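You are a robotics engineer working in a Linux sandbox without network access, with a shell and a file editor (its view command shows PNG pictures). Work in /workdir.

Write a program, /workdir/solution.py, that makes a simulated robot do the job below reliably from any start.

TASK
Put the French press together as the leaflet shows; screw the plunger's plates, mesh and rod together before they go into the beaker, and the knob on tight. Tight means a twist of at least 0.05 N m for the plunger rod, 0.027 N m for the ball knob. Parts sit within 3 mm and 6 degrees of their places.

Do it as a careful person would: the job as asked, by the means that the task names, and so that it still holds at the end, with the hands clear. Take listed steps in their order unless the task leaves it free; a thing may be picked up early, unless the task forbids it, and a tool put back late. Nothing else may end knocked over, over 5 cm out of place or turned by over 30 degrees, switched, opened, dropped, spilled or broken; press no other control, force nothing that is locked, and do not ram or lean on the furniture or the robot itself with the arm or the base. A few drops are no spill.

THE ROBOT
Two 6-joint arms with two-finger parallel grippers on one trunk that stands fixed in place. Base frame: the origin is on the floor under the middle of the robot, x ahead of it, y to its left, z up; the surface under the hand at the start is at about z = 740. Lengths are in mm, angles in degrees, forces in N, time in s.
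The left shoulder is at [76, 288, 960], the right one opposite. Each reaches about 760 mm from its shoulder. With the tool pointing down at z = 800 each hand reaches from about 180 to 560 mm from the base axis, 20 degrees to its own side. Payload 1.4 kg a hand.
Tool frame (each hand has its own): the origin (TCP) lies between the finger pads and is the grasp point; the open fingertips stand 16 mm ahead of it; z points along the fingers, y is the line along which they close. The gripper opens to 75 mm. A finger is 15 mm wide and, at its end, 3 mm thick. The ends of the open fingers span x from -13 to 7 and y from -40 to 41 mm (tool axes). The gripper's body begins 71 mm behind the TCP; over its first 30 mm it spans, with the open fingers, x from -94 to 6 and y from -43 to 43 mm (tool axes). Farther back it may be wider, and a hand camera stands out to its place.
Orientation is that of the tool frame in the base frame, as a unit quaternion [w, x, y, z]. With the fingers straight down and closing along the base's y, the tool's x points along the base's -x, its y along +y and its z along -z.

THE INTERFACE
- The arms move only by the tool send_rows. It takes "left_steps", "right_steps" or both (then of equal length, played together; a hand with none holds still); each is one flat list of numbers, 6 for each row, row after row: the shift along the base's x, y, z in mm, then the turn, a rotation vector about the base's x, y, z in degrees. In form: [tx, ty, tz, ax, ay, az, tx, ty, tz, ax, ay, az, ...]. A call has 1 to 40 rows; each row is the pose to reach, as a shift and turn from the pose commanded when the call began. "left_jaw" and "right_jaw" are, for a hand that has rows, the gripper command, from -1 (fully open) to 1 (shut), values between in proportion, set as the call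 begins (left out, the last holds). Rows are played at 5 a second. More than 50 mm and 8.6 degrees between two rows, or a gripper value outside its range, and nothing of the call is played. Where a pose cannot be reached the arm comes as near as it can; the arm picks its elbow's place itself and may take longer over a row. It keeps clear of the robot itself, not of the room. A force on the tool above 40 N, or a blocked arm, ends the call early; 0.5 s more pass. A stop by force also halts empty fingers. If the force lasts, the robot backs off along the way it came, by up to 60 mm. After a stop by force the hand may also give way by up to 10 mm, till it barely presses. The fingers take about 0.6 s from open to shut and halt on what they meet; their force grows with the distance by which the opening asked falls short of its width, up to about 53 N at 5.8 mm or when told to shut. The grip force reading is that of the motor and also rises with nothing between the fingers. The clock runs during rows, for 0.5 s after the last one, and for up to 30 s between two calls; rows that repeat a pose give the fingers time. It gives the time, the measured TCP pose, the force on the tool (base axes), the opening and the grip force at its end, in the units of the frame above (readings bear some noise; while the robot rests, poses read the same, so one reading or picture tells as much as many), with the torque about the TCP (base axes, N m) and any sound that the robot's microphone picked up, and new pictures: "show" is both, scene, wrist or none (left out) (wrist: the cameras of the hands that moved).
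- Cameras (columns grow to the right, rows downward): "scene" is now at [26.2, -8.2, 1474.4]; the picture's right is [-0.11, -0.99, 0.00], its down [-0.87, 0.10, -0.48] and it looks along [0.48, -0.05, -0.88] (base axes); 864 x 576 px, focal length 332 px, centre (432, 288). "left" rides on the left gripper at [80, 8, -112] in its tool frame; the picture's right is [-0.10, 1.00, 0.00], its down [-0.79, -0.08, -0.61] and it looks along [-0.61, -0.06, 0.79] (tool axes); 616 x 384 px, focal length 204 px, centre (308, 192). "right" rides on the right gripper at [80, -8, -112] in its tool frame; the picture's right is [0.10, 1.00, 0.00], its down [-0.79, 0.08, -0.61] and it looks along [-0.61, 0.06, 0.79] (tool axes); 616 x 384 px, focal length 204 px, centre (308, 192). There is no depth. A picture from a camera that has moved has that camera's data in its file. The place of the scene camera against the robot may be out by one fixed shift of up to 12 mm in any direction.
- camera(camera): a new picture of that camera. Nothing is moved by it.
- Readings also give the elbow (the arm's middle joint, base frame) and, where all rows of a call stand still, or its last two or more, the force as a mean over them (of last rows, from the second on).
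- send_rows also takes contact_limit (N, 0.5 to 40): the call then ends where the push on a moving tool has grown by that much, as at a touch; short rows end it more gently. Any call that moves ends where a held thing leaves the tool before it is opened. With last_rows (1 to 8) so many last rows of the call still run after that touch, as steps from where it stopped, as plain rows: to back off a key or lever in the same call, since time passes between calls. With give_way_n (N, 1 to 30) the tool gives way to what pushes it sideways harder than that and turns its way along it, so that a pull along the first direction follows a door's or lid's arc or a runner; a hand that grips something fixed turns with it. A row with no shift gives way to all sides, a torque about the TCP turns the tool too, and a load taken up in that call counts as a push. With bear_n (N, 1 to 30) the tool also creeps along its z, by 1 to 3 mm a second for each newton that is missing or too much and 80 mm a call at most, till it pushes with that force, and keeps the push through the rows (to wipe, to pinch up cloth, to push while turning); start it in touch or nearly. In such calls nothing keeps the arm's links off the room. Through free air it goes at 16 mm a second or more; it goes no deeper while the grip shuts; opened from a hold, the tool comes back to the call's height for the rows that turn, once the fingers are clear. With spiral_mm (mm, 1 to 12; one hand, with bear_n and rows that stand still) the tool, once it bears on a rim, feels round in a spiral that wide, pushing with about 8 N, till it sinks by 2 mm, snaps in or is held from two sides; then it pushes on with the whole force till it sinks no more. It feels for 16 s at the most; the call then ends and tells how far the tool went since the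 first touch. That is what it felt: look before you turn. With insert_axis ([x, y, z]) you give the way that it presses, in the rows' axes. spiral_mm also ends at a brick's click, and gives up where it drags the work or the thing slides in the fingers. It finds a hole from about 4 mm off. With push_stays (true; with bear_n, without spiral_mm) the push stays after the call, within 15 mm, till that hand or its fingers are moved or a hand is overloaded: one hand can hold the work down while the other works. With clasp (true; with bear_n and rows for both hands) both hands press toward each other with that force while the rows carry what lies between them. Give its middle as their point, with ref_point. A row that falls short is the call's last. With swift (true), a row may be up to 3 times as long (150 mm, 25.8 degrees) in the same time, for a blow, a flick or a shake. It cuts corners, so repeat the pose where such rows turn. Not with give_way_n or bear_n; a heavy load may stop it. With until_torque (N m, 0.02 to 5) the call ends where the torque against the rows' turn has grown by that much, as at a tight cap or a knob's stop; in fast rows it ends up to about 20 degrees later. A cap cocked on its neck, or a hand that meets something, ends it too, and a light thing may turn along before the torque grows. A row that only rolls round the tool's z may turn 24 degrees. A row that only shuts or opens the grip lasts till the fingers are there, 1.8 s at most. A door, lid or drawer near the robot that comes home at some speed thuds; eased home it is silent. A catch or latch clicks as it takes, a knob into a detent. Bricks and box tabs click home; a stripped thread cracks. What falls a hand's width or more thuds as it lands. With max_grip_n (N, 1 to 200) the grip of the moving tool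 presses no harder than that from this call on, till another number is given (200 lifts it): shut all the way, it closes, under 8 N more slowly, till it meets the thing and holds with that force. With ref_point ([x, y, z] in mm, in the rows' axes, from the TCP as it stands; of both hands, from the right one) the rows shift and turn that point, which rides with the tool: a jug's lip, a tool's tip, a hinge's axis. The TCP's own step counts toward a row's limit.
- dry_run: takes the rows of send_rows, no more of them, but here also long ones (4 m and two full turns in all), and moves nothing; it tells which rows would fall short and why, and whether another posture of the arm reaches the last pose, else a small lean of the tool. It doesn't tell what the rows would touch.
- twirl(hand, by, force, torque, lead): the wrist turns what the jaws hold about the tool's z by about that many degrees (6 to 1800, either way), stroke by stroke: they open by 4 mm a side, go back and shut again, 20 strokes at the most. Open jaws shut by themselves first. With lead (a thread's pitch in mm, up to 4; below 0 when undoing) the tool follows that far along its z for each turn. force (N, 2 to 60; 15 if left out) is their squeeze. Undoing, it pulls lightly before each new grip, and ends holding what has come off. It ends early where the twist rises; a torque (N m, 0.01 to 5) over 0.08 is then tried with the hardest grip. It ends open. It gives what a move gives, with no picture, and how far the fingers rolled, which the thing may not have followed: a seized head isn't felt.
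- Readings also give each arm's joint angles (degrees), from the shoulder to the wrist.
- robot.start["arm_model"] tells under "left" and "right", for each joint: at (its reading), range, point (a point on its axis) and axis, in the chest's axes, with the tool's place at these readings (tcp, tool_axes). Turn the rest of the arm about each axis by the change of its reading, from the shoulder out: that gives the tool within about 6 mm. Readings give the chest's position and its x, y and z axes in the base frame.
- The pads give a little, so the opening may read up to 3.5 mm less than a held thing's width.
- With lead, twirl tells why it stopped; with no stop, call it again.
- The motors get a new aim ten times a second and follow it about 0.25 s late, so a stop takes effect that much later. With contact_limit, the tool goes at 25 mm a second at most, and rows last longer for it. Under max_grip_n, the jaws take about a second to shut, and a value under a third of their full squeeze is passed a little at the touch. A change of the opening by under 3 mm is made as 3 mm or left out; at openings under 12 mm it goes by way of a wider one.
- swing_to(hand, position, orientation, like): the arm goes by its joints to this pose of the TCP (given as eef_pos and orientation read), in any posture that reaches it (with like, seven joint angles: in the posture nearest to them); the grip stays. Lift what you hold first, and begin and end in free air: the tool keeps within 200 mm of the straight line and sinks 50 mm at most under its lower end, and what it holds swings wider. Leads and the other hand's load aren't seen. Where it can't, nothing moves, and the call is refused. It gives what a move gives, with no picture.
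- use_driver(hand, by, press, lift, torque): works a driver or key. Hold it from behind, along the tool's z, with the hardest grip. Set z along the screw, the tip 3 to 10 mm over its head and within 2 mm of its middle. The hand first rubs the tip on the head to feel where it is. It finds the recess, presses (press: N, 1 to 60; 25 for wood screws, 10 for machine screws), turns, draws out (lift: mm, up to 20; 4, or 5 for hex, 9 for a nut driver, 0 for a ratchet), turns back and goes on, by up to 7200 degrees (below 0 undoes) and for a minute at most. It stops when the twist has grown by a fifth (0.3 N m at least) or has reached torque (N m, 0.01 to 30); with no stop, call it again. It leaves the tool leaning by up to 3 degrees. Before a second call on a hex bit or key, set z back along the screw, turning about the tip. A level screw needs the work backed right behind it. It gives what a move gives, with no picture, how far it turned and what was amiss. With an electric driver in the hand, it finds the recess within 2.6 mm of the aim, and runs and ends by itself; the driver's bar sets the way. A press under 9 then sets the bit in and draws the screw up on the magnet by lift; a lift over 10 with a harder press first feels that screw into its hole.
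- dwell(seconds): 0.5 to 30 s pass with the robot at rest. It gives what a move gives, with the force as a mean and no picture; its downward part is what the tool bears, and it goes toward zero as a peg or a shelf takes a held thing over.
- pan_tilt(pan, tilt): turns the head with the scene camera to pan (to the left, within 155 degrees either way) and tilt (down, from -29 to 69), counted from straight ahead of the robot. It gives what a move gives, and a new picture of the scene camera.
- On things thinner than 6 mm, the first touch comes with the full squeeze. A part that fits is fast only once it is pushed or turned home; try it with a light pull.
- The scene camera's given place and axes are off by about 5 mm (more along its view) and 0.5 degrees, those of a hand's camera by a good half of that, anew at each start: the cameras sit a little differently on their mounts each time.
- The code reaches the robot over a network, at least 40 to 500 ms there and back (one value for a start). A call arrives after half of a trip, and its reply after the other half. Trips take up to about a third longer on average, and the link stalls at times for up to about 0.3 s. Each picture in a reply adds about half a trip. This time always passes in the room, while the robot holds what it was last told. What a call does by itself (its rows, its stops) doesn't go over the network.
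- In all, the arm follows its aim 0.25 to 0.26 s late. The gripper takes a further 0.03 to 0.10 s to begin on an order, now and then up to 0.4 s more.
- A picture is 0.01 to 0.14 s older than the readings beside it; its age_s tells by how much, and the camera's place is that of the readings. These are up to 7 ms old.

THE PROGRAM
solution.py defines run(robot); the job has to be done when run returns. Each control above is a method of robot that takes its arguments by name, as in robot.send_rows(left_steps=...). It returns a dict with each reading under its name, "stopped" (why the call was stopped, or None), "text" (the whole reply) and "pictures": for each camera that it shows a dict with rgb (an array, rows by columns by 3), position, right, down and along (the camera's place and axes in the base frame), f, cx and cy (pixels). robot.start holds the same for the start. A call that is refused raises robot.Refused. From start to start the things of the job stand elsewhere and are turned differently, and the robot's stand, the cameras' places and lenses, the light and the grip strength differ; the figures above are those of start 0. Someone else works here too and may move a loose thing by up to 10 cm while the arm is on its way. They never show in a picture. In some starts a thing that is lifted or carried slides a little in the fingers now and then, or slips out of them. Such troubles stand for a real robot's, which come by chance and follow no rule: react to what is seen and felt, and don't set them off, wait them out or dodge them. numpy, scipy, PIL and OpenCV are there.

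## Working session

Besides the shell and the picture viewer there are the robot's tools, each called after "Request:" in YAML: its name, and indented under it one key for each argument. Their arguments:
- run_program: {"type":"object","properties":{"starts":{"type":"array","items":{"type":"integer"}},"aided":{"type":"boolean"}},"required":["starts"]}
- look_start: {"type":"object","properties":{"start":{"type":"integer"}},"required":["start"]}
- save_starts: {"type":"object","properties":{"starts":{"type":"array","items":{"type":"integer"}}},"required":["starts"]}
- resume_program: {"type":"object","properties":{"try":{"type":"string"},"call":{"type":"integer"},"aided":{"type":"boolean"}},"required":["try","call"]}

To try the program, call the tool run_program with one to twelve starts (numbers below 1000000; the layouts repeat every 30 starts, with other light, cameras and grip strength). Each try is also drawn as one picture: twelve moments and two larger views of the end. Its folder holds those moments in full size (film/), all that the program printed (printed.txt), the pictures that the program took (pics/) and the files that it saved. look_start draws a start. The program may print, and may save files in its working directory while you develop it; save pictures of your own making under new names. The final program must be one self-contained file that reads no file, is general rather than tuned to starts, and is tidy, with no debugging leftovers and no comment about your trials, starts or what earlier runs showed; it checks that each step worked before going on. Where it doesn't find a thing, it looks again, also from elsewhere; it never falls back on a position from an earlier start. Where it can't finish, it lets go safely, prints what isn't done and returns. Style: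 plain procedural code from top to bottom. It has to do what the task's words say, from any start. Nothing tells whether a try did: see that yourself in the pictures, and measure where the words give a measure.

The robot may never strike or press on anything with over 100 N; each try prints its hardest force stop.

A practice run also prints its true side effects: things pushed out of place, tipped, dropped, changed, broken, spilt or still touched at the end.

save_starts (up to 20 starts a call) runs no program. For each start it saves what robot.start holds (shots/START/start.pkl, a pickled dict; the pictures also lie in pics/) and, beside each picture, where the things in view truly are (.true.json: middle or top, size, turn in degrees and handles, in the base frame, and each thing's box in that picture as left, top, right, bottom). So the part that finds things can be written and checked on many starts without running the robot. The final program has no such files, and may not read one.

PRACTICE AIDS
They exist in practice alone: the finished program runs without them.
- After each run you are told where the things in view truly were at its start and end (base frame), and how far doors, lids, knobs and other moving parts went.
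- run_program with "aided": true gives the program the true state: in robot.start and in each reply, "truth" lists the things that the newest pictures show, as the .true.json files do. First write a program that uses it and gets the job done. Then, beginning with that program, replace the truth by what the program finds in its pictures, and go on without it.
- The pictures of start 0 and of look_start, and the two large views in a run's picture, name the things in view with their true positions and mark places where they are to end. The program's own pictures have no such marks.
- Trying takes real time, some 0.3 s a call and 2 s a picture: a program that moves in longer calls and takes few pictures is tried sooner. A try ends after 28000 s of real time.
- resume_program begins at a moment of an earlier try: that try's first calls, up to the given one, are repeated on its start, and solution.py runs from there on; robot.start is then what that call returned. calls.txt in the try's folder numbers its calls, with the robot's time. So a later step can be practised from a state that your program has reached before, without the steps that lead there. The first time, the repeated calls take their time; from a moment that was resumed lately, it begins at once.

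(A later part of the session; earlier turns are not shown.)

```bash
cd /workdir; cat src/40_arm.py src/50_motion.py src/60_survey.py
```

```text
# ---------------------------------------------------------------- the arms: readings and true poses

JOINTS = [0, 1, 3, 4, 5, 6]
SAG = np.array([0, 0.06, 0.05, 0.5, 1.7, 0])  # degrees that a joint bends unread for each N m
SOFTNESS = np.array([0.72, 0.72, 0.72, 1.43, 5.7, 5.7]) + SAG  # and that it stays behind its aim in all


def new_arm(robot, side):
    """All that is known about one arm."""
    start, model = robot.start, robot.start["arm_model"][side]
    arm = dict(robot=robot, side=side, sign=1 if side == "left" else -1, offsets=np.zeros(6), stand=np.eye(4), mount=np.eye(4),
               sightings=[], touches=[], load=None,
               chest=pose(start["chest position"], np.array(start["chest axes"], float).T),
               tool=pose(model["tcp"], Rotation.from_matrix(np.array(model["tool_axes"]).T).as_matrix()),
               points=np.array(model["point"], float)[JOINTS], axes=unit(np.array(model["axis"], float)[JOINTS]),
               at=np.array(model["at"], float)[JOINTS], limits=np.array(model["range"], float)[JOINTS])
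    arm["shoulder"] = carry(arm["chest"], arm["points"][0])
    take_reading(arm, start)
    arm["aim"] = arm["joints"]
    arm["given_mount"] = inverse(chain(arm, arm["joints"])[0]) @ camera_of(start["pictures"][side])
    return arm


def chain(arm, joints):
    """The tool's pose at these joint angles, and a point on each joint's axis with its direction."""
    frame, points, axes = arm["chest"], [], []
    for point, axis, angle in zip(arm["points"], arm["axes"], joints - arm["at"]):
        points.append(carry(frame, point))
        axes.append(frame[:3, :3] @ axis)
        frame = frame @ turned(np.eye(4), axis * angle, point)
    return frame @ arm["tool"], np.array(points), np.array(axes)


def true_chain(arm, joints):
    """The same with the errors of the arm's stand, its joints' offsets and their sag under its weight."""
    tool, points, axes = chain(arm, joints)
    masses = [(1, 1.3, points[1:3].mean(0)), (2, 0.9, points[2:4].mean(0)), (3, 0.45, points[3:5].mean(0)),
              (4, 0.35, points[5]), (5, 0.8, carry(tool, [-35, 0, -95]))]
    torques = sum((np.arange(6) <= last) * np.sum(np.cross(place - points, -0.00981 * mass * UP) * axes, 1)
                  for last, mass, place in masses)
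    tool, points, axes = chain(arm, joints + arm["offsets"] + SAG * torques)
    return arm["stand"] @ tool, carry(arm["stand"], points), axes @ arm["stand"][:3, :3].T


def solve(arm, goal, joints, model=true_chain):
    """Joint readings near the given ones that bring the tool to goal, and by how much they miss it."""
    for _ in range(25):
        tool, points, axes = model(arm, joints)
        miss = np.r_[goal[:3, 3] - tool[:3, 3], 5 * turn_of(goal @ inverse(tool))]
        if length(miss) < 0.02:
            break
        slopes = np.c_[np.radians(np.cross(axes, tool[:3, 3] - points)), 5 * axes].T
        step = np.linalg.solve(slopes.T @ slopes + 0.01 * np.eye(6), slopes.T @ miss)
        joints = np.clip(joints + step * min(1, 25 / np.abs(step).max()), *arm["limits"].T)
    return joints, length(miss)


def take_reading(arm, reply):
    side = arm["side"]
    w, x, y, z = reply[side + "_orientation"]
    read = pose(reply[side + "_eef_pos"], Rotation.from_quat([x, y, z, w]).as_matrix())
    arm["joints"] = solve(arm, read, np.array(reply[side + "_joint angles"], float)[JOINTS], chain)[0]
    arm["opening"] = reply[side + "_opening"]
    arm["force"] = np.array(reply[side + "_contact_force"], float)


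def tool_pose(arm):
    return true_chain(arm, arm["joints"])[0]


def place_view(arm, view):
    view["tool"] = true_chain(arm, view["joints"])[0]
    view["camera"] = view["tool"] @ arm["mount"] @ arm["given_mount"]
    return view


def hand_view(arm, picture):
    """A hand camera's picture, with the true pose of the camera and the places of the fingers in it."""
    joints = solve(arm, camera_of(picture) @ inverse(arm["given_mount"]), arm["joints"], chain)[0]
    view = place_view(arm, dict(view_of(picture, None), picture=picture, joints=joints, opening=arm["opening"]))

    def covered(corners):
        mask = np.zeros(view["open"].shape, np.uint8)
        cv2.fillConvexPoly(mask, cv2.convexHull(project(view, carry(view["tool"], corners)).round().astype(np.int32)), 1)
        return cv2.dilate(mask, np.ones((5, 5), np.uint8)) > 0

    view["open"] = ~covered(PALM_CORNERS)
    view["fingers"] = {side: covered((FINGER_CORNERS + [0, arm["opening"] / 2, 0]) * [1, side, 1]) for side in (-1, 1)}
    return view


def fit_mount(arm, picture):
    """How the camera truly sits on the hand, from the open fingers in its picture; and how well they match."""
    ends = (FINGER_EDGES + np.sign(FINGER_EDGES) * [0, (arm["opening"] - 75) / 2, 0]) * [1, arm["sign"], 1]
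    lines = [np.linspace(a, b, int(length(b - a) / 2)) for a, b in ends]
    shape = dict(points=np.vstack(lines), directions=unit(np.vstack([np.gradient(line, axis=0) for line in lines])), height=0)
    view = view_of(picture, arm["given_mount"])
    across, along = view["camera"][:3, :2].T, view["camera"][:3, 2]
    play = [4, 4, 4, 0.2, 0.2, 0.2]
    fits = [locate(view, shape, pose(along * depth), 8, play, axes=across) for depth in (-8, -4, 0, 4, 8)]
    frame, match, _ = fit(view, shape, max(fits, key=lambda result: result[1])[0], play, expected=np.eye(4))
    return inverse(frame), match



# ---------------------------------------------------------------- moving

def send(arm, path, opening=None, look=False, **options):
    """Send the arm through these joint readings. Gives a view at the end, if asked for."""
    side = arm["side"]
    if opening is not None:
        options[side + "_jaw"] = float(np.clip(1 - opening / 37.5, -1, 1))
    for first in range(0, len(path), 40):
        part, start = path[first:first + 40], chain(arm, arm["aim"])[0]
        goals = [chain(arm, joints)[0] for joints in part]
        rows = [np.r_[goal[:3, 3] - start[:3, 3], turn_of(goal @ inverse(start))] for goal in goals]
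        reply = arm["robot"].send_rows(**{side + "_steps": np.round(rows, 3).ravel().tolist()}, **options,
                                       show="wrist" if look and first + 40 >= len(path) else "none")
        take_reading(arm, reply)
        arm["aim"] = arm["joints"] if reply["stopped"] or "out of reach" in reply["text"] else part[-1]
        arm["tight"] = "the torque grew" in (reply["stopped"] or "")
        if reply["stopped"] and not arm["tight"]:
            raise Mishap(f"the {side} arm was stopped: {reply['stopped']}")
    if look:
        picture = reply.get("pictures", {}).get(side)
        return hand_view(arm, picture) if picture else look_now(arm)


def look_now(arm):
    view = hand_view(arm, arm["robot"].camera(camera=arm["side"])["pictures"][arm["side"]])
    arm["joints"] = view["joints"]
    return view


def aim_pose(arm):
    return true_chain(arm, arm["aim"])[0]


def between(start, goal, step):
    """Poses on the straight way from start to goal, at most step and 7 degrees apart."""
    shift, turn = goal[:3, 3] - start[:3, 3], turn_of(goal @ inverse(start))
    count = int(np.ceil(max(length(shift) / step, length(turn) / 7, 1)))
    return [shifted(turned(start, turn * share, start[:3, 3]), shift * share) for share in np.arange(1, count + 1) / count]


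def move(arm, *goals, step=36.0, rest=1, **options):
    """Take the tool along straight lines through these poses, and rest for some rows."""
    path = [arm["aim"]]
    for start, goal in zip([aim_pose(arm), *goals], goals):
        for waypoint in between(start, goal, step):
            joints, miss = solve(arm, waypoint, path[-1])
            if miss > 25:
                raise Mishap(f"the {arm['side']} hand doesn't reach {np.round(waypoint[:3, 3])}")
            pieces = len(between(chain(arm, path[-1])[0], chain(arm, joints)[0], 42))
            path += list(np.linspace(path[-1], joints, pieces + 1)[1:])
    return send(arm, path[1:] + path[-1:] * rest, **options)


def shift_hand(arm, shift, **options):
    return move(arm, shifted(aim_pose(arm), shift), **options)


def raise_hand(arm, height, **options):
    return move(arm, within_reach(arm, shifted(aim_pose(arm), UP * height), 0), step=10, **options)


def sag(arm):
    """How far the tool is below its aim; less than nothing where it presses on something."""
    return (aim_pose(arm) - tool_pose(arm))[2, 3]


def set_fingers(arm, opening, **options):
    return send(arm, [arm["aim"]] * 3, opening=opening, **options)


def grips(arm, width):
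    return -4.5 < arm["opening"] - width < 1.2


def pressing(arm, joints, force):
    """The aim at which the soft joints stay at these angles and press the tool straight down with this force."""
    tool, points, axes = true_chain(arm, joints)
    return joints + SOFTNESS * np.sum(np.cross(tool[:3, 3] - points, -0.001 * force * UP) * axes, 1)


def steer(arm, point, target, near):
    """Nudge the tool till this point of it is at target by the readings."""
    for _ in range(4):
        miss = target - carry(tool_pose(arm), point)
        if length(miss * [1, 1, 0.5]) < near:
            return
        miss[2] = max(miss[2], -7 - sag(arm))
        shift_hand(arm, miss * (0.9 if length(miss) > 4 else 0.7), step=10)


def lower(arm, point, target, step, push):
    """Take this point of the tool straight down to target. Tells how far above it something stopped it.

    It stops where the aim has gone push mm farther than the tool; the soft arm then presses with some 0.7 N a mm."""
    pressed = -7.0  # the joints' play, till the tool has begun to sink
    while True:
        miss = target - carry(tool_pose(arm), point)
        if miss[2] > -0.7 or pressed > push:
            return -miss[2]
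        drop = min(step, 0.3 - miss[2]) if pressed < 2 else min(step, 3.0)
        shift_hand(arm, [*np.clip(0.7 * miss[:2], -1.5, 1.5), -drop], step=4)
        sunk = (target - carry(tool_pose(arm), point) - miss)[2]
        pressed = drop - sunk + (0 if sunk > 0.7 * drop else pressed)


# ---------------------------------------------------------------- reaching and keeping clear

def bearing(arm, place):
    """The heading from the shoulder to a place."""
    return heading(np.asarray(place) - arm["shoulder"])


def reaches(arm, goal, spare=8.0):
    """Whether the tool can take this pose, and one a little higher and farther out."""
    toward = bearing(arm, goal[:3, 3])
    joints = np.array([-arm["sign"] * toward, 25, 80, 60, 90, 0])
    joints, miss = solve(arm, shifted(goal, spare * (level(toward) + UP)), joints)
    return miss < 0.1 and np.all(np.abs(joints[:, None] - arm["limits"]) > 2)


def within_reach(arm, goal, spare=8.0):
    """This pose of the tool, pitched away from the shoulder as far as it takes to reach it."""
    for pitch in range(0, 57, 3):
        pitched = turned(goal, -pitch * level(bearing(arm, goal[:3, 3]) + 90), goal[:3, 3])
        if reaches(arm, pitched, spare):
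            return pitched
    raise Mishap(f"the {arm['side']} hand doesn't reach {np.round(goal[:3, 3])}")


def facing(arm, place, twist=0.0):
    """The tool's pose at a place, facing away from the shoulder but for a twist."""
    return within_reach(arm, pose(place, tool_axes(bearing(arm, place) + twist)))


def posts_of(part, frame=None):
    """Upright cylinders round a part, or along a tray's rim: rows of x, y, foot, top and radius."""
    frame, shape = part["pose"] if frame is None else frame, part["shape"]
    if shape is TRAY:
        rings = [(95 * level(side) + along * level(side + 90), 5) for side in (0, 90, 180, 270) for along in range(-95, 95, 5)]
    else:
        rings = [((0, 0, 0), shape["radius"])] + [((60, 0, 0), 20)] * (part["name"] == "frame")
    return np.array([[*carry(frame, foot), frame[2, 3] + shape["height"], radius] for foot, radius in rings])


def hand_posts(arm, tool, opening):
    """The same round the fingers, the gripper's body and the camera."""
    half, side = opening / 2, 8 * arm["sign"]
    balls = np.array([[0, half + 2, 10, 8], [-8, half + 6, -12, 14], [-12, half + 11, -42, 19], [-45, half + 11, -45, 15],
                      [-5, 52, -66, 14], [-45, 52, -66, 14], [-80, 52, -66, 16], [-80, 18, -66, 16], [-5, 18, -66, 14]])
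    balls = np.vstack([balls, balls * [1, -1, 1, 1], [[45, side / 2, -107, 14], [88, side, -118, 24]]])
    centres, radii = carry(tool, balls[:, :3]), balls[:, 3]
    return np.c_[centres[:, :2], centres[:, 2] - radii, centres[:, 2] + radii, radii]


def room(posts, things):
    """The least gap between these cylinders and the things, beside or above them."""
    others = np.vstack([[[0, 0, 0, 0, 0]]] + [posts_of(thing) for thing in things])
    beside = np.linalg.norm(posts[:, None, :2] - others[:, :2], axis=2) - posts[:, None, 4] - others[:, 4]
    return np.maximum(beside, posts[:, None, 2] - others[:, 3]).min()


def clear_height(arm, tool, opening, things, lowest):
    """The height, from lowest on, at which this pose of the tool leaves the hand and its load room among the things."""
    posts, load = [hand_posts(arm, tool, opening)], arm["load"]
    if load:
        motion = shifted(tool @ load["in_hand"] @ inverse(load["pose"]), -UP * load["slack"])
        posts += [posts_of(part, motion @ part["pose"]) for part in load["stack"]]
    for height in np.arange(lowest, 1150, 10):
        if room(np.vstack(posts) + np.array([0, 0, 1, 1, 0]) * (height - tool[2, 3]), things) > 14:
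            break
    return height


def travel(arm, goal, things, **options):
    """Go to goal so that the hand passes over the things. A load is kept as low as they allow."""
    start, load = aim_pose(arm), arm["load"]
    things = [thing for thing in things if not load or thing["stack"] is not load["stack"]]
    opening = max(arm["opening"], options.get("opening", 0))
    lowest = (min if load else max)(start[2, 3], goal[2, 3])
    ends = [shifted(end, UP * (lowest - end[2, 3])) for end in (start, goal)]
    way = [ends[0], *between(*ends, 24)]
    heights = maximum_filter1d([clear_height(arm, tool, opening, things, lowest) for tool in way], 3)
    heights = np.minimum(np.maximum.accumulate(heights), np.maximum.accumulate(heights[::-1])[::-1])
    heights = np.r_[start[2, 3], heights, goal[2, 3]]
    corners = [within_reach(arm, shifted(tool, UP * (heights[k + 1] - lowest))) for k, tool in enumerate(way) if np.ptp(heights[k:k + 3]) > 1]
    return move(arm, *corners, goal, step=28.0 if load else 36.0, **options)


def park(arm):
    """Bring the empty hand up and out to its own side."""
    now = aim_pose(arm)
    rise = [facing(arm, [now[0, 3], now[1, 3], 975])] if now[2, 3] < 975 else []
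    move(arm, *rise, facing(arm, [270, 470 * arm["sign"], 985]), opening=75)


def clear_away(arm):
    """Park a hand that isn't out at its own side."""
    if tool_pose(arm)[1, 3] * arm["sign"] < 440 or tool_pose(arm)[2, 3] < 950:
        park(arm)

# ---------------------------------------------------------------- the first look round

def table_map(view, height=TABLE + 8):
    """The picture laid out on the table in cells of 2 mm, with the table's own colour as 1."""
    x, y = np.meshgrid(np.arange(120.0, 800, 2), np.arange(-660.0, 560, 2), indexing="ij")
    places = np.stack([x, y, np.full_like(x, height)], -1)
    pixels = project(view, places)
    seen = in_sight(view, places, pixels)
    colours = colours_at(view["image"], pixels)
    brightness = colours.sum(2) * seen
    white = np.median(colours[brightness > np.percentile(brightness[seen], 60)], axis=0)
    return places, colours / white, seen


def find_tray(view, blue):
    """The pose of the blue or the teal tray in a picture, or None."""
    places, colours, seen = table_map(view)
    red, green, azure = np.moveaxis(colours, -1, 0)
    own = azure if blue else green
    mask = seen & ((own - red) / (own + red + 0.05) > 0.13) & ((azure > 1.1 * green) == blue)
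    mask = cv2.morphologyEx(mask.astype(np.uint8), cv2.MORPH_OPEN, np.ones((3, 3), np.uint8))
    count, labels = cv2.connectedComponents(cv2.dilate(mask, np.ones((7, 7), np.uint8)))
    best, best_match = None, 0.55
    for label in range(1, count):
        cells = places[(labels == label) & (mask > 0)][:, :2].astype(np.float32)
        middle, size, angle = cv2.minAreaRect(cells)
        if 140 < min(size) and max(size) < 280:
            play = [30, 30, 30, 8, 8, 8] if "tool" in view else [30, 30, 8, 1, 1, 8]
            frame, match, points = fit(view, TRAY, pose([*middle, TABLE], rotation(UP * angle)), play, windows=(12, 12, 8, 5, 3, 2, 1.5))
            if match > best_match and points > 95:
                best, best_match = frame, match
    return best


def tray_sighting(view, blue, expected):
    """The outline of a tray in a view: points on the tray, their pixels and the edge's normals. None if unseen."""
    seen = find_tray(view, blue)
    if seen is None:
        return None
    seen = seen @ pose(axes=rotation(UP * 90 * round((heading(expected[:2, 0]) - heading(seen[:2, 0])) / 90)))
    points, directions = edges_of(TRAY, seen, view)
    _, pixels, normals, shown = edge_lines(view, seen, points, directions)
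    offsets, plain = nearest_edges(view, pixels, normals, 1.5)
    keep = np.flatnonzero(shown & (plain > 0.5) & (np.abs(offsets) < 0.8))[::3]
    return view, blue, points[keep], (pixels + normals * offsets[:, None])[keep], normals[keep]


def fit_arm(arm, trays):
    """Set the arm's errors so that the trays lie flat and in one place in all its sightings, and its touches are on the table.

    Gives the trays' places."""
    def apply(values):
        arm["offsets"] = values[:6]
        arm["stand"] = shifted(turned(np.eye(4), [0, values[9], 0], np.array([350, 0, 900])), values[6:9])
        return [pose([x, y, TABLE], rotation(UP * yaw)) for x, y, yaw in values[10:].reshape(2, 3)]

    def misses(values):
        places, result = apply(values), [values[:10] / [1.5, 2, 2, 4, 3, 4, 20, 20, 4, 1], (values[10:] - first) / 15]
        result.append([(carry(true_chain(arm, joints)[0], FINGERTIP)[2] - TABLE) / 0.3 for joints in arm["touches"]])
        for view, blue, points, pixels, normals in arm["sightings"]:
            place_view(arm, view)
            result += [np.arcsinh(np.sum((project(view, carry(places[blue], points)) - pixels) * normals, 1)) / 2,
                       (view["tool"] - chain(arm, view["joints"])[0])[:3, 3] / 12]
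        return np.concatenate(result)

    first = np.ravel([[*tray[:2, 3], heading(tray[:2, 0])] for tray in trays])
    return apply(least_squares(misses, np.r_[np.zeros(10), first], method="lm", ftol=1e-4, max_nfev=500).x)


def calibrate(arm, trays):
    """Find the camera's seat and the arm's errors from pictures of the teal and the blue tray.

    Gives the trays' poses as this hand sees them, and the views."""
    own = int(arm["side"] == "left")
    middle = trays[own][:3, 3] + 215 * UP
    stands = [(middle - back * level(bearing(arm, middle) + twist), twist)
              for back, twist in [(130, 0), (105, 35), (105, -35), (-20, 0), (150, 20), (60, -20), (60, 20)]]
    stands.insert(4, (np.array([330, (trays[0][1, 3] + trays[1][1, 3]) / 2, TABLE + 220]), 40 * arm["sign"]))
    sightings, views, best_mount = arm["sightings"], [], 0.0
    for place, twist in stands:
        picture = move(arm, facing(arm, place, twist), rest=2, look=True, opening=75)["picture"]
        mount, match = fit_mount(arm, picture) if best_mount < 0.9 else (None, 0)
        if match > best_mount:
            arm["mount"], best_mount = mount, match
        views.append(hand_view(arm, picture))
        sightings += filter(None, (tray_sighting(views[-1], blue, trays[blue]) for blue in (0, 1)))
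        enough = len(views) >= 5 and sum(sighting[1] == own for sighting in sightings) >= 3 and best_mount > 0.8
        if sightings and (enough or len(views) == 1):
            trays = fit_arm(arm, trays)
        if enough:
            return trays, [place_view(arm, view) for view in views]
    raise Mishap(f"the {arm['side']} hand's camera doesn't see its tray or its fingers well enough")


def touch_table(arm, places, radius, near, things):
    """Feel the table with the shut fingers, about radius from the shoulder at one of these places, and note the readings."""
    costs = np.abs(np.linalg.norm((places - arm["shoulder"])[:, :2], axis=1) - radius) + 0.6 * np.linalg.norm(places - near, axis=1)
    for place in places[np.argsort(costs)[:6000:12]]:
        tool = pose(place + UP * FINGERTIP[2], tool_axes(bearing(arm, place)))
        if room(hand_posts(arm, tool, 0), things) > 25:
            travel(arm, shifted(tool, UP * 22), things, opening=0)
            height = lower(arm, FINGERTIP, place - UP * 16, 4, 4)
            if 2 < height < 30:
                arm["touches"].append(arm["joints"])
            shift_hand(arm, UP * 35, step=12)
            return


def scene_view(robot, pan=0, tilt=55):
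    picture = robot.pan_tilt(pan=pan, tilt=tilt)["pictures"]["scene"]
    return view_of(picture, camera_of(picture))
```

```bash
cd /workdir; cat src/65_finding.py
```

```text
# ---------------------------------------------------------------- the parts, and where they are

# How freely a part shifts and turns: where it stands, as the fingers shut on it, and once it hangs in them.
STANDING = [20, 20, 0.02, 0.05, 0.05, 5]
LEANING = [2, 2, 0.02, 5, 5, 5]
GRIPPED = [3, 3, 0.1, 0.3, 0.3, 5]
CARRIED = [0.08, 0.08, 2, 0.7, 0.7, 2]


def new_part(name, shape, plain, grip, depth, width, squeeze, aside=0.0, perch=0.0, slack=10):
    """A part that starts on a stand of height perch; in a picture at least the share plain of its edges shows.

    It is gripped at the height grip, aside from its axis and depth beyond the TCP, where it has this width.
    It can slide down by slack and still be held."""
    part = dict(name=name, shape=shape, plain=plain, grip=grip, depth=depth, width=width, squeeze=squeeze,
                aside=aside, perch=perch, slack=slack, pose=None, home=None, turns=0.0)
    part["stack"] = [part]
    return part


def spot(part, height):
    return carry(part["pose"], UP * height)


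def foot_height(part):
    """How high a part's foot is above that of the lowest part that it is joined to."""
    return max([-carry(inverse(part["pose"]), spot(other, 0))[2] for other in part["stack"] if other is not part] + [0])


def bodies(parts):
    return [(part["shape"], part["pose"]) for part in parts]


def apart_from(job, *parts):
    """The known parts that are neither these nor joined to them."""
    return [part for part in job["parts"] if part["pose"] is not None and all(part["stack"] is not other["stack"] for other in parts)]


def put_at(part, frame):
    """Note a part's new pose; what is joined to it has gone along."""
    if part["pose"] is not None:
        motion = frame @ inverse(part["pose"])
        for other in part["stack"]:
            other["pose"] = motion @ other["pose"]
    part["pose"] = frame


def covering(part, *others):
    """What may hide some of a part: the things joined to it, and these others with theirs."""
    return bodies([member for group in (part, *others) for member in group["stack"] if member is not part])


def see_standing(view, part, reach, *others):
    """Renew a standing part's pose from a view. Tells whether it is there; close to where it was, less of it need show."""
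    hidden = covering(part, *others)
    frame, match, _ = locate(view, part["shape"], part["pose"], reach, STANDING, hidden)
    if reach < 12 and match < part["plain"] + 0.25:
        farther, better, _ = locate(view, part["shape"], part["pose"], 12, STANDING, hidden)
        if better > max(match, part["plain"]) + 0.12:
            frame, match = farther, better
    there = match > part["plain"] * (1 if reach > 5 else 0.8)
    if there:
        put_at(part, frame)
    return there


def hold_at(part, in_hand):
    """Note how a part has come to lie in the hand."""
    part["in_hand"] = part["as_gripped"] = in_hand


def see_held(view, part, *others, play=CARRIED):
    """Renew a held part's pose from a view. Tells whether it shows plainly."""
    put_at(part, view["tool"] @ part["in_hand"])
    frame, match, _ = fit(view, part["shape"], part["pose"], play, covering(part, *others),
                          expected=view["tool"] @ part["as_gripped"], pivot=UP * part["grip"])
    if match > part["plain"]:
        put_at(part, frame)
        part["in_hand"] = inverse(view["tool"]) @ frame
    return match > part["plain"]


def rod_top(view, frame):
    """The height on the rod's axis at which its dark end shows against the bright table; None against a dark ground."""
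    heights = np.arange(160.0, 112, -0.5)
    shade = colours_at(view["image"], project(view, carry(frame, heights[:, None] * UP))).mean(1)
    dark = np.flatnonzero(shade < 0.55 * shade[0])
    return heights[dark[0]] if len(dark) and shade[0] > 70 else None


def see_gripped(view, part):
    """Note how a standing part lies in the fingers, which have drawn it to their middle in shutting."""
    in_hand = inverse(view["tool"]) @ part["pose"]
    across = carry(in_hand, UP * part["grip"])[1]
    hold_at(part, shifted(in_hand, [0, np.sign(across) * part["aside"] - across, 0]))
    see_held(view, part, play=GRIPPED)
    hold_at(part, part["in_hand"])
    if part["name"] == "rod":
        part.update(top=rod_top(view, part["pose"]) or 155.0, shape=ROD if part["shape"] is ROD_IN_SOCKET else part["shape"])


def see_slide(view, part, *others):
    """Note it where a view shows plainly that a held part has slid down, swung or rolled in the fingers. Others, close below, stop it soon."""
    top = rod_top(view, view["tool"] @ part["in_hand"]) if part["name"] == "rod" else None
    if top and top < part["top"] - 2:
        hold_at(part, part["in_hand"] @ pose(UP * (top - part["top"])))
    frame, shape, hidden = view["tool"] @ part["in_hand"], part["shape"], covering(part, *others)
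    _, match, count = fit(view, shape, frame, CARRIED, hidden, pivot=UP * part["grip"])
    if match < part["plain"] + 0.2 and shape is not ROD:
        swing = view["tool"][:3, 1] * np.degrees(3.5 / max(shape["radius"], part["grip"]))
        slid = [shifted(turned(frame, swing * k, carry(frame, UP * part["grip"])), -UP * drop)
                for k in ([0] if shape is KNOB or shape is PLUNGER else range(-3, 4)) for drop in range(0, 9 if others else part["slack"] + 7, 4)]
        rolled = search(view, shape, frame, 6, hidden) if shape is SPRING or shape is MESH else [frame]
        least = 0.06 if shape is BEAKER and not others else 0.15  # the beaker's sides match at any height
        for starts, gain in [(slid, least), (rolled, 0.35)]:
            fits = [fit(view, shape, start, CARRIED, hidden, (3, 2, 1.5), pivot=UP * part["grip"]) for start in starts]
            other, better, _ = max(fits, key=lambda result: result[1] * (result[2] > 0.7 * count))
            if better > max(match + gain, part["plain"] + least):
                hold_at(part, inverse(view["tool"]) @ other)
                break


def face_handle(part, views):
    """Turn the frame's pose so that its x points along the handle, whose outline the views show."""
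    line = np.vstack([np.linspace(a, b, int(length(b - a) / 4), endpoint=False) for a, b in zip(HANDLE, HANDLE[1:])])
    directions = unit(np.gradient(line, axis=0))
    frames = [pose(part["pose"][:3, 3], rotation(UP * angle)) for angle in range(0, 360, 4)]
    scores = np.zeros(len(frames))
    for view in views:
        for k, frame in enumerate(frames):
            eye = view["camera"][:3, 3]
            across = 5.5 * unit(np.cross(directions, carry(inverse(frame), eye) - line))
            placed, pixels, normals, seen = edge_lines(view, frame, np.vstack([line + across, line - across]), np.vstack([directions] * 2))
            match = (pixel_values(view["field"], pixels) * (normals[:, 0] - 1j * normals[:, 1]) ** 2).real
            scores[k] += np.sum((match - 0.3) * (seen & ~hides(FRAME, frame, placed, eye)))
    part["pose"] = frames[scores.argmax()]


def at_home(part, place, within):
    """Whether a place is that at which a part was first found."""
    return part["home"] is None or length((place - part["home"])[:2]) < within


def clearance(part, place):
    """How high above the ground a part's foot is where it stands at a place: on its perch, or on the parts joined to it."""
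    return part["perch"] * at_home(part, place, 25) + foot_height(part)


def rest_height(job, part, place):
    """The height of a part's foot where it stands at a place, in a tray or on the table."""
    in_tray = any(np.abs(carry(inverse(tray), place)[:2]).max() < 97 for tray in job["trays"])
    return TABLE + 4 * in_tray + clearance(part, place)


def vacant(part, frame, others):
    """Whether a part in this pose keeps out of the others."""
    return all(length((frame - other["pose"])[:2, 3]) > 0.7 * (part["shape"]["radius"] + other["shape"]["radius"]) for other in others)


def find(job, part, views, centre, reach):
    """Search several views for a part that stands within reach of centre. Tells how well it matches; 0 if it isn't found."""
    shape, others = part["shape"], apart_from(job, part)
    tried, best, best_score = [], None, part["plain"] + 0.015 * (7 - len(views))
    for view in views:
        candidates = search(view, shape, pose([*centre[:2], rest_height(job, part, centre)]), reach, count=16)
        for candidate in [frame for frame in candidates if vacant(part, frame, others)][:4]:
            sight = (candidate - view["camera"])[:3, 3]
            candidate = shifted(candidate, sight / sight[2] * (rest_height(job, part, candidate[:3, 3]) - candidate[2, 3]))
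            if any(length((candidate - old)[:2, 3]) < 5 for old in tried):
                continue
            tried.append(candidate)
            frames, matches, counts = zip(*[locate(other, shape, candidate, 4, STANDING, bodies(others)) for other in views])
            weights = np.minimum(2 * np.array(counts) / (max(counts) + 1), 1) * (np.array(counts) > 12)
            frame, score = frames[np.argmax(weights * matches)], weights @ matches / max(weights.sum(), 2)
            if score > best_score and vacant(part, frame, others):
                best, best_score = frame, score
    if best is None:
        return 0
    put_at(part, best)
    part["home"] = spot(part, 0) if part["home"] is None else part["home"]
    part["depth"] = max(part["depth"], FINGERTIP[2] - 1 - part["grip"] - clearance(part, spot(part, 0)))
    if part["name"] == "frame":
        face_handle(part, views)
    return best_score


def find_askew(job, part, views, centre, reach, least):
    """Search several views for a part that has fallen onto something and may lean. Tells whether it matches better than least."""
    shape, others = part["shape"], apart_from(job, part)
    large = [other for other in others if other["name"] != "knob"]
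    leans = [rotation(tilt * level(angle)) for tilt, apart in [(0, 360), (18, 60), (36, 36), (54, 24)] for angle in range(0, 360, apart)]
    best, best_score = None, least
    for view in views[:4]:
        starts = [start for axes in leans for start in search(view, shape, pose([*centre[:2], TABLE + 18], axes), reach, count=3)]
        fits = [fit(view, shape, start, LEANING) for start in starts]
        seen = max(fits, key=lambda result: result[1] * (result[2] > 30) * vacant(part, result[0], large))[0]
        sight = (seen - view["camera"])[:3, 3]
        for height in range(2, 40, 3):
            frame = shifted(seen, sight / sight[2] * (TABLE + height - seen[2, 3]))
            frames, matches, _ = zip(*[fit(other, shape, frame, LEANING, bodies(others)) for other in views])
            if np.mean(matches) > best_score and vacant(part, frame, large):
                tilt = np.median([-righting(found[:3, 2]) for found in frames], axis=0)
                best, best_score = pose(frame[:3, 3], rotation(tilt)), np.mean(matches)
    if best is not None:
        put_at(part, best)
    return best is not None


def look_for(job, arm, part, centre, reach):
    """Look round a place from above, and from more and more sides, till the part is found."""
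    views, score, may_lean = [], 0, part["name"] in ("collar", "lid") and part["home"] is not None
    for back, left, twist in [(90, 0, 25), (90, 0, -25), (150, 0, 0), (20, 0, 0), (70, 110, 0), (70, -110, 0)]:
        toward = bearing(arm, centre)
        place = np.r_[centre[:2], TABLE + 235] - back * level(toward) + left * level(toward + 90)
        radius = length((place - arm["shoulder"])[:2])
        place += (np.clip(radius, 200, 500) - radius) * level(bearing(arm, place))
        views.append(travel(arm, facing(arm, place, twist), apart_from(job), rest=2, look=True))
        if len(views) >= 2:
            score = find(job, part, views, centre, reach * (1 if len(views) < 5 else 1.7)) or score
        if score > 0.6 * may_lean:
            return
    if not (may_lean and find_askew(job, part, views, centre, 1.3 * reach, max(score, part["plain"]) + 0.1) or score):
        raise Mishap(f"the {part['name']} is not to be seen")
```

```bash
cd /workdir; cat src/70_skills.py
```

```text
# ---------------------------------------------------------------- taking, aiming and setting down

def planned_hold(part, pitch, side=1):
    """The pose that a part will have in a hand that takes it with this pitch."""
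    axes = tool_axes(0, pitch)
    return inverse(pose([0, side * part["aside"], part["grip"]] - axes @ [-7 if part["aside"] else -2, 0, part["depth"]], axes))


def holding(in_hand, yaw, place):
    """The pose of a tool that faces yaw and holds its load upright, with the foot at place."""
    up = in_hand[:3, 2]
    forward = unit(np.cross([0, 1, 0], up))
    axes = rotation(UP * yaw) @ np.array([forward, np.cross(up, forward), up])
    return pose(place - axes @ in_hand[:3, 3], axes)


def best_stance(arm, holds, place, rise, openings, things):
    """Of these holds, the first that reaches from place up by rise, and a yaw at which the hand has room between two openings."""
    options = []
    for twist in (0, 15, -15, 30, -30, 45, -45, 60, -60, 80, -80):
        yaw = bearing(arm, place) + twist
        for hold in holds:
            tool = holding(hold, yaw, place)
            if reaches(arm, shifted(tool, UP * rise)) and reaches(arm, tool):
                gap = room(np.vstack([hand_posts(arm, tool, opening) for opening in np.linspace(*openings, 3)]), things)
                if gap > 14:
                    return hold, yaw
                options.append((gap - abs(twist) / 30, hold, yaw))
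                break
    if not options or max(option[0] for option in options) < -4:
        raise Mishap(f"the {arm['side']} hand can't get at {np.round(place)}")
    return max(options, key=lambda option: option[0])[1:]


def holds_for(arm, part, highest, side=1):
    """The ways to hold a part, by rising pitch, in which the hand can bring its foot to the place highest."""
    holds = [planned_hold(part, pitch, side) for pitch in range(0, 52, 3)]
    while holds and not reaches(arm, holding(holds[0], bearing(arm, highest), highest)):
        holds.pop(0)
    return holds


def come_down_on(job, arm, part, holds, opening):
    """Bring the open fingers round a part, looking on the way. Tells whether it was where it had been seen."""
    rims = [dict(shape=TRAY, pose=tray) for tray in job["trays"] if not at_home(part, spot(part, 0), 8)]
    hold, yaw = best_stance(arm, holds, spot(part, 0), 60, (part["width"], opening), apart_from(job, part) + rims)
    above = holding(hold, yaw, spot(part, 60))
    if not see_standing(travel(arm, above, apart_from(job), opening=opening, rest=2, look=True), part, 16):
        return False
    if not see_standing(move(arm, holding(hold, yaw, spot(part, 34 if part["grip"] > 50 else 18)), rest=2, look=True), part, 4):
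        return False
    goal = holding(hold, yaw, spot(part, 0))
    shift_hand(arm, goal[:3, 3] - tool_pose(arm)[:3, 3], step=8)
    steer(arm, np.zeros(3), goal[:3, 3], 1.0)
    return see_standing(look_now(arm), part, 3)


def check_load(arm, view, *others):
    """Make sure that the load, which hangs free, is still in the hand, and see how it lies there."""
    load = arm["load"]
    if not grips(arm, load["width"]):
        raise Mishap(f"the {load['name']} has slipped out of the fingers")
    see_slide(view, load, *others)
    see_held(view, load, *others)


def across(arm, part):
    """The pose of a tool whose fingers close on the level diameter of a leaning part."""
    axes = facing(arm, spot(part, part["grip"]) + UP * 40)[:3, :3]
    axes = axes @ rotation(UP * wrapped(heading(part["pose"][:3, 2] @ axes), 180))
    return pose(spot(part, part["grip"]) - axes[:, 2] * part["depth"], axes)


def set_upright(job, arm, part):
    """Lift a part off what it leans on, and let it sink flat at the place where it first stood."""
    if room(hand_posts(arm, across(arm, part), 75), apart_from(job, part)) < -4:
        raise Mishap(f"the {arm['side']} hand can't get at the {part['name']}")
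    view = travel(arm, within_reach(arm, shifted(across(arm, part), UP * 45)), apart_from(job), opening=75, rest=2, look=True)
    if see_standing(view, part, 12):
        shift_hand(arm, across(arm, part)[:3, 3] - tool_pose(arm)[:3, 3], step=8)
        steer(arm, np.zeros(3), across(arm, part)[:3, 3], 1.5)
        set_fingers(arm, 0, max_grip_n=part["squeeze"])
        if grips(arm, part["width"]):
            arm["load"], arm["way_back"] = part, []
            hold_at(part, inverse(tool_pose(arm)) @ part["pose"])
            raise_hand(arm, 25)
            travel(arm, within_reach(arm, pose(part["home"] + UP * 55, aim_pose(arm)[:3, :3])), apart_from(job))
            lower(arm, part["in_hand"][:3, 3], part["home"] - UP * 10, 4, 4)
            put_at(part, pose(part["home"]))
            let_go(arm, 0)
    set_fingers(arm, 75)


def take(job, arm, part, highest, side=1):
    """Grip and lift a part so that its foot can be brought to the place highest, unless the hand has it already."""
    opening = min(75, part["width"] + 32)
    for _ in range(4):
        if arm["load"] is part:
            return
        if lean(part["pose"][:3, 2]) > 4:
            set_upright(job, arm, part)
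        elif come_down_on(job, arm, part, holds_for(arm, part, highest, side), opening):
            view = set_fingers(arm, 0, max_grip_n=part["squeeze"], look=True)
            if grips(arm, part["width"]):
                arm["load"], arm["way_back"] = part, []
                see_gripped(view, part)
                shift_hand(arm, UP * 14, step=4)
                check_load(arm, shift_hand(arm, UP * (11 + part["slack"]), step=10, look=True))
                return
            set_fingers(arm, opening)
        raise_hand(arm, 25)
        look_for(job, arm, part, spot(part, 0), 115)
    raise Mishap(f"the {part['name']} can't be gripped")


def bring(job, arm, tip, guide, mouth, seat):
    """Carry the load to above the part guide, turned so that the hand has room down to where it will sit. Gives that yaw."""
    load = arm["load"]
    lead = -15 if load["shape"] is PLUNGER else 30  # so far beyond the guide, the load leaves it in view
    for _ in range(3):
        yaw = best_stance(arm, [load["in_hand"]], spot(guide, seat), mouth - tip - seat + 10, (45, 75), apart_from(job, load, guide))[1]
        ahead = within_reach(arm, holding(load["in_hand"], yaw, spot(guide, mouth - tip + 15 + load["slack"]) + lead * level(yaw)))
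        view = travel(arm, ahead, apart_from(job), rest=2, look=True)
        check_load(arm, view)
        if see_standing(view, guide, 16, load):
            job["errand"] = dict(arm=arm, part=load, guide=guide, seat=seat, outlook=ahead)
            arm["way_back"] = [holding(load["in_hand"], yaw, spot(guide, mouth - tip + 11))]
            move(arm, within_reach(arm, shifted(arm["way_back"][0], UP * load["slack"])), *arm["way_back"], step=10)
            return yaw
        look_for(job, arm, guide, spot(guide, 0), 115)
    raise Mishap(f"the {guide['name']} isn't where it was seen")


def align(arm, tip, guide, target):
    """Bring the point at height tip of the load to target, given from the foot of the standing part guide."""
    load = arm["load"]
    for _ in range(5):
        view = look_now(arm)
        check_load(arm, view, guide)
        see_standing(view, guide, 3, load)
        goal = spot(guide, 0) + target
        if lean(load["pose"][:3, 2]) > 1.2:
            move(arm, turned(aim_pose(arm), righting(load["pose"][:3, 2]), spot(load, tip)))
        elif length((goal - spot(load, tip)) * [1, 1, 0.3]) < 0.9:
            return
        steer(arm, carry(load["in_hand"], UP * tip), goal, 0.6)


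def feel_down(arm, tip, guide, target, step, push):
    """Lower the load's point at height tip toward target. Gives the height that it gets to; both count from guide's foot."""
    return target[2] + lower(arm, carry(arm["load"]["in_hand"], UP * tip), spot(guide, 0) + target, step, push)


def thread_on(arm, tip, guide, mouth, least, most, yaw, push):
    """Lower the load's point at height tip through the mouth of guide, by least to most. Tells how deep it went.

    Where it catches, it is tried at the likeliest place beside that is left."""
    load, line = arm["load"], np.arange(-4.8, 4.9, 0.3)
    ahead, left = (cells.ravel() for cells in np.meshgrid(line, line))
    places = np.outer(ahead, level(yaw)) + np.outer(left, level(yaw + 90))
    chance, height, drift = np.exp(-0.5 * (ahead / 2) ** 2 - 0.5 * (left / 1.4) ** 2), mouth + 5, np.zeros(3)
    for _ in range(16):
        beside = places[chance.argmax()] - drift
        align(arm, tip, guide, beside + UP * height)
        depth = mouth - feel_down(arm, tip, guide, beside + UP * (mouth - most), 2.5, push)
        if depth > least and grips(arm, load["width"]):
            return depth
        view = look_now(arm)
        plain = see_held(view, load, guide)
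        see_standing(view, guide, 3, load)
        met = (spot(load, tip) - spot(guide, 0)) * [1, 1, 0]
        chance *= 1 - 0.6 * np.exp(-(np.linalg.norm(places - met, axis=1) / 1.6) ** 4)
        drift += 0.4 * (np.clip(met - beside, -2.5, 2.5) - drift)
        if depth < -3 and plain:  # it has slid along the line of sight
            sight = carry(load["in_hand"], UP * tip) - (arm["mount"] @ arm["given_mount"])[:3, 3]
            hold_at(load, shifted(load["in_hand"], sight * min(-depth - 1, 5) / abs(sight @ load["in_hand"][:3, 2])))
        height = mouth + 5 - max(depth, 0)
        shift_hand(arm, UP * (push + 4), step=5)
    raise Mishap(f"the {load['name']} doesn't go onto the {guide['name']}")


def set_home(arm, tip, guide, seat, step):
    """Lower the load till it, or the fingertips, rest with its point at height tip about seat above the foot of guide."""
    for beside in [0 * UP] + [1.5 * level(angle) for angle in (0, 180, 90, 270, 45, 225, 135, 315)]:
        if feel_down(arm, tip, guide, beside + UP * (seat + 12), step, 6) < seat + 14:
            if feel_down(arm, tip, guide, beside + UP * (seat - 8), 3, 5.5) < seat + 9:
                return
        shift_hand(arm, UP * 10, step=5)
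    raise Mishap(f"the {arm['load']['name']} doesn't go home")


def let_go(arm, rise):
    """Take the push off, open the fingers and rise. Gives a view from there."""
    shift_hand(arm, UP * max(0.0, -sag(arm) - 2))
    set_fingers(arm, min(75, arm["load"]["width"] + 16))
    arm["load"] = None
    return raise_hand(arm, rise, rest=2, look=True)


def put_down(job, arm, place):
    """Stand the load on the table. Tells whether it is seen there."""
    load = arm["load"]
    place = place + UP * foot_height(load)
    yaw = best_stance(arm, [load["in_hand"]], place, 30, (load["width"], load["width"] + 16), apart_from(job, load))[1]
    check_load(arm, travel(arm, holding(load["in_hand"], yaw, place + UP * (18 + load["slack"])), apart_from(job), look=True))
    move(arm, holding(load["in_hand"], yaw, place + UP * 12), step=8)
    lower(arm, load["in_hand"][:3, 3], place - UP * 10, 3, 4)
    put_at(load, pose(place, rotation(UP * heading((tool_pose(arm) @ load["in_hand"])[:2, 0]))))
    return see_standing(let_go(arm, 55), load, 12)


def join(load, guide, seat):
    """Note that the load now sits on guide, with its foot seat above that part's foot."""
    put_at(load, pose(spot(guide, seat), rotation(UP * heading(load["pose"][:2, 0]))))
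    stack = guide["stack"] + load["stack"]
    for part in stack:
        part["stack"] = stack


def sits(view, part, guide, seat, margin=0.0):
    """Whether a view shows a part upright on guide, with its foot seat above that part's foot, and more plainly than what it is to cover."""
    put_at(part, pose(spot(guide, seat), rotation(UP * heading(part["pose"][:2, 0]))))
    bare = locate(view, guide["shape"], guide["pose"], 5, STANDING)[1] if guide["name"] in ("bottom plate", "spring plate", "collar") else 0
    return locate(view, part["shape"], part["pose"], 5, STANDING, covering(part, guide))[1] > max(bare, part["plain"] + margin)


def leave_on(arm, guide, seat, rise):
    """Let go of the load, and make sure that it sits on guide."""
    load = arm["load"]
    view = let_go(arm, rise)
    if not sits(view, load, guide, seat):
        raise Mishap(f"the {load['name']} doesn't sit on the {guide['name']}")
    join(load, guide, seat)
    see_standing(view, load, 5)


def leave_in(arm, guide, seat, rise):
    """Let go of the load, which has been felt to rest inside guide, and make sure that this has stayed in its place."""
    load = arm["load"]
    view = let_go(arm, rise)
    if not see_standing(view, guide, 16) or load["shape"] is BEAKER and not sits(view, load, guide, seat, 0.11):
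        raise Mishap(f"the {load['name']} doesn't stand in the {guide['name']}")
    join(load, guide, seat)


# ---------------------------------------------------------------- screwing

def stand_on_thread(job, arm, guide, mouth, play):
    """Stand the load on a thread, into which it sinks by play, and leave the open fingers round it.

    The thread's tip, mouth above the foot of guide, is first felt twice with the flat beside the load's hole."""
    load = arm["load"]
    yaw = bring(job, arm, 0, guide, mouth, mouth - play - 6)
    felt = []
    for side in (90, -90, 0, 180):
        if len(felt) < 2:
            beside = 5.2 * level(yaw + side)
            align(arm, 0, guide, beside + UP * (mouth + 7))
            height = feel_down(arm, 0, guide, beside + UP * (mouth - 7), 2, 3)
            felt += [height] * int(height > mouth - 4)
            move(arm, *arm["way_back"], step=5)
    if not felt or thread_on(arm, 0, guide, min(np.mean(felt), min(felt) + 0.7), 0.55 * play, play + 5, yaw, 3.5) > play + 3.5:
        raise Mishap(f"the {load['name']} doesn't meet its thread")
    join(load, guide, mouth - play)
    let_go(arm, 0)


def wrist_sweep(arm, part):
    """A hold on a standing part, and the yaws between which the hand can turn it."""
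    for half in (100, 90, 80, 65, 50):
        yaws = bearing(arm, spot(part, 0)) + np.linspace(half, -half, 9)
        for pitch in range(0, 22, 3):
            hold = planned_hold(part, pitch)
            if all(reaches(arm, holding(hold, yaw, spot(part, 0)), 4) for yaw in yaws[[4, 0, 8, 2, 6]]):
                return hold, yaws
    raise Mishap(f"the {arm['side']} hand can't turn the {part['name']} there")


def get_round(job, arm, part):
    """Bring the open fingers round a part that is to be screwed, unless they are there."""
    for _ in range(4):
        if length(tool_pose(arm)[:3, 3] - spot(part, part["grip"])) < 20:
            return
        if not come_down_on(job, arm, part, holds_for(arm, part, spot(part, 60)), part["width"] + 30):
            raise_hand(arm, 25)
            look_for(job, arm, part, spot(part, 0), 115)
    raise Mishap(f"the fingers don't get round the {part['name']}")


def wind_to(arm, part, hold, yaw, **options):
    """Turn the open fingers round a part till the hand faces yaw."""
    now = heading(np.cross(aim_pose(arm)[:3, 1], UP))
    return move(arm, *[holding(hold, angle, spot(part, 0)) for angle in np.linspace(now, yaw, int(abs(yaw - now) / 25) + 2)[1:]], **options)


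def grip_at(arm, part, guide, hold, yaw, width, squeeze):
    """Wind the open fingers to yaw, centre them on a part that stands on guide, and shut them."""
    if not see_standing(wind_to(arm, part, hold, yaw, rest=2, look=True), guide, 16):
        raise Mishap(f"the {guide['name']} isn't seen under the hand")
    steer(arm, hold[:3, 3], spot(part, 0), 1.0)
    set_fingers(arm, 0, max_grip_n=squeeze)
    if not grips(arm, width):
        raise Mishap(f"the fingers missed the {part['name']}")


def run_down(arm, part, guide, seat, turns, squeeze, push):
    """With the open fingers round a part, spin it clockwise, stroke by stroke, down a thread of 1 mm pitch toward seat.

    The hand aims push mm too low, so that friction keeps the other half of the thread from turning along."""
    hold, yaws = wrist_sweep(arm, part)
    while part["turns"] < turns:
        grip_at(arm, part, guide, hold, yaws[0], part["width"], squeeze)
        sunk = carry(tool_pose(arm), hold[:3, 3])[2] - spot(part, 0)[2] + min(sag(arm), 0)
        move(arm, *[holding(hold, yaw, spot(part, sunk - push)) for yaw in yaws])
        send(arm, [arm["aim"]] * 2, opening=part["width"] + 30)
        part["turns"] += (yaws[0] - yaws[-1]) / 360
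        part["pose"][2, 3] = max(part["pose"][2, 3] - (yaws[0] - yaws[-1]) / 360, spot(guide, seat)[2])


def tighten(arm, part, guide, hold, yaw, width, force, torque):
    """Turn a part a short way while pressing it down, so that friction holds what it is screwed to.

    Tells whether the twist reached torque, or was so great that the holes of guide turned along."""
    grip_at(arm, part, guide, hold, yaw, width, 200)
    path, spin = [arm["aim"]], heading(guide["pose"][:2, 0])
    for angle in range(2, 29, 2):
        path.append(solve(arm, turned(aim_pose(arm), -UP * angle, tool_pose(arm)[:3, 3]), path[-1])[0])
    send(arm, [pressing(arm, path[0], force * min(k / 7, 1)) for k in range(1, 10)])
    send(arm, [pressing(arm, joints, force) for joints in path], until_torque=torque)
    tight = arm["tight"]
    if not tight:
        send(arm, [pressing(arm, path[-1], force * k / 5) for k in range(4, -1, -1)])
    set_fingers(arm, width + 30)
    holes = guide["shape"]["holes"][0]
    if not tight and holes and see_standing(wind_to(arm, part, hold, yaw, rest=2, look=True), guide, 8):
        tight = abs(wrapped(heading(guide["pose"][:2, 0]) - spin, 360 / holes)) > 8
    return tight
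```

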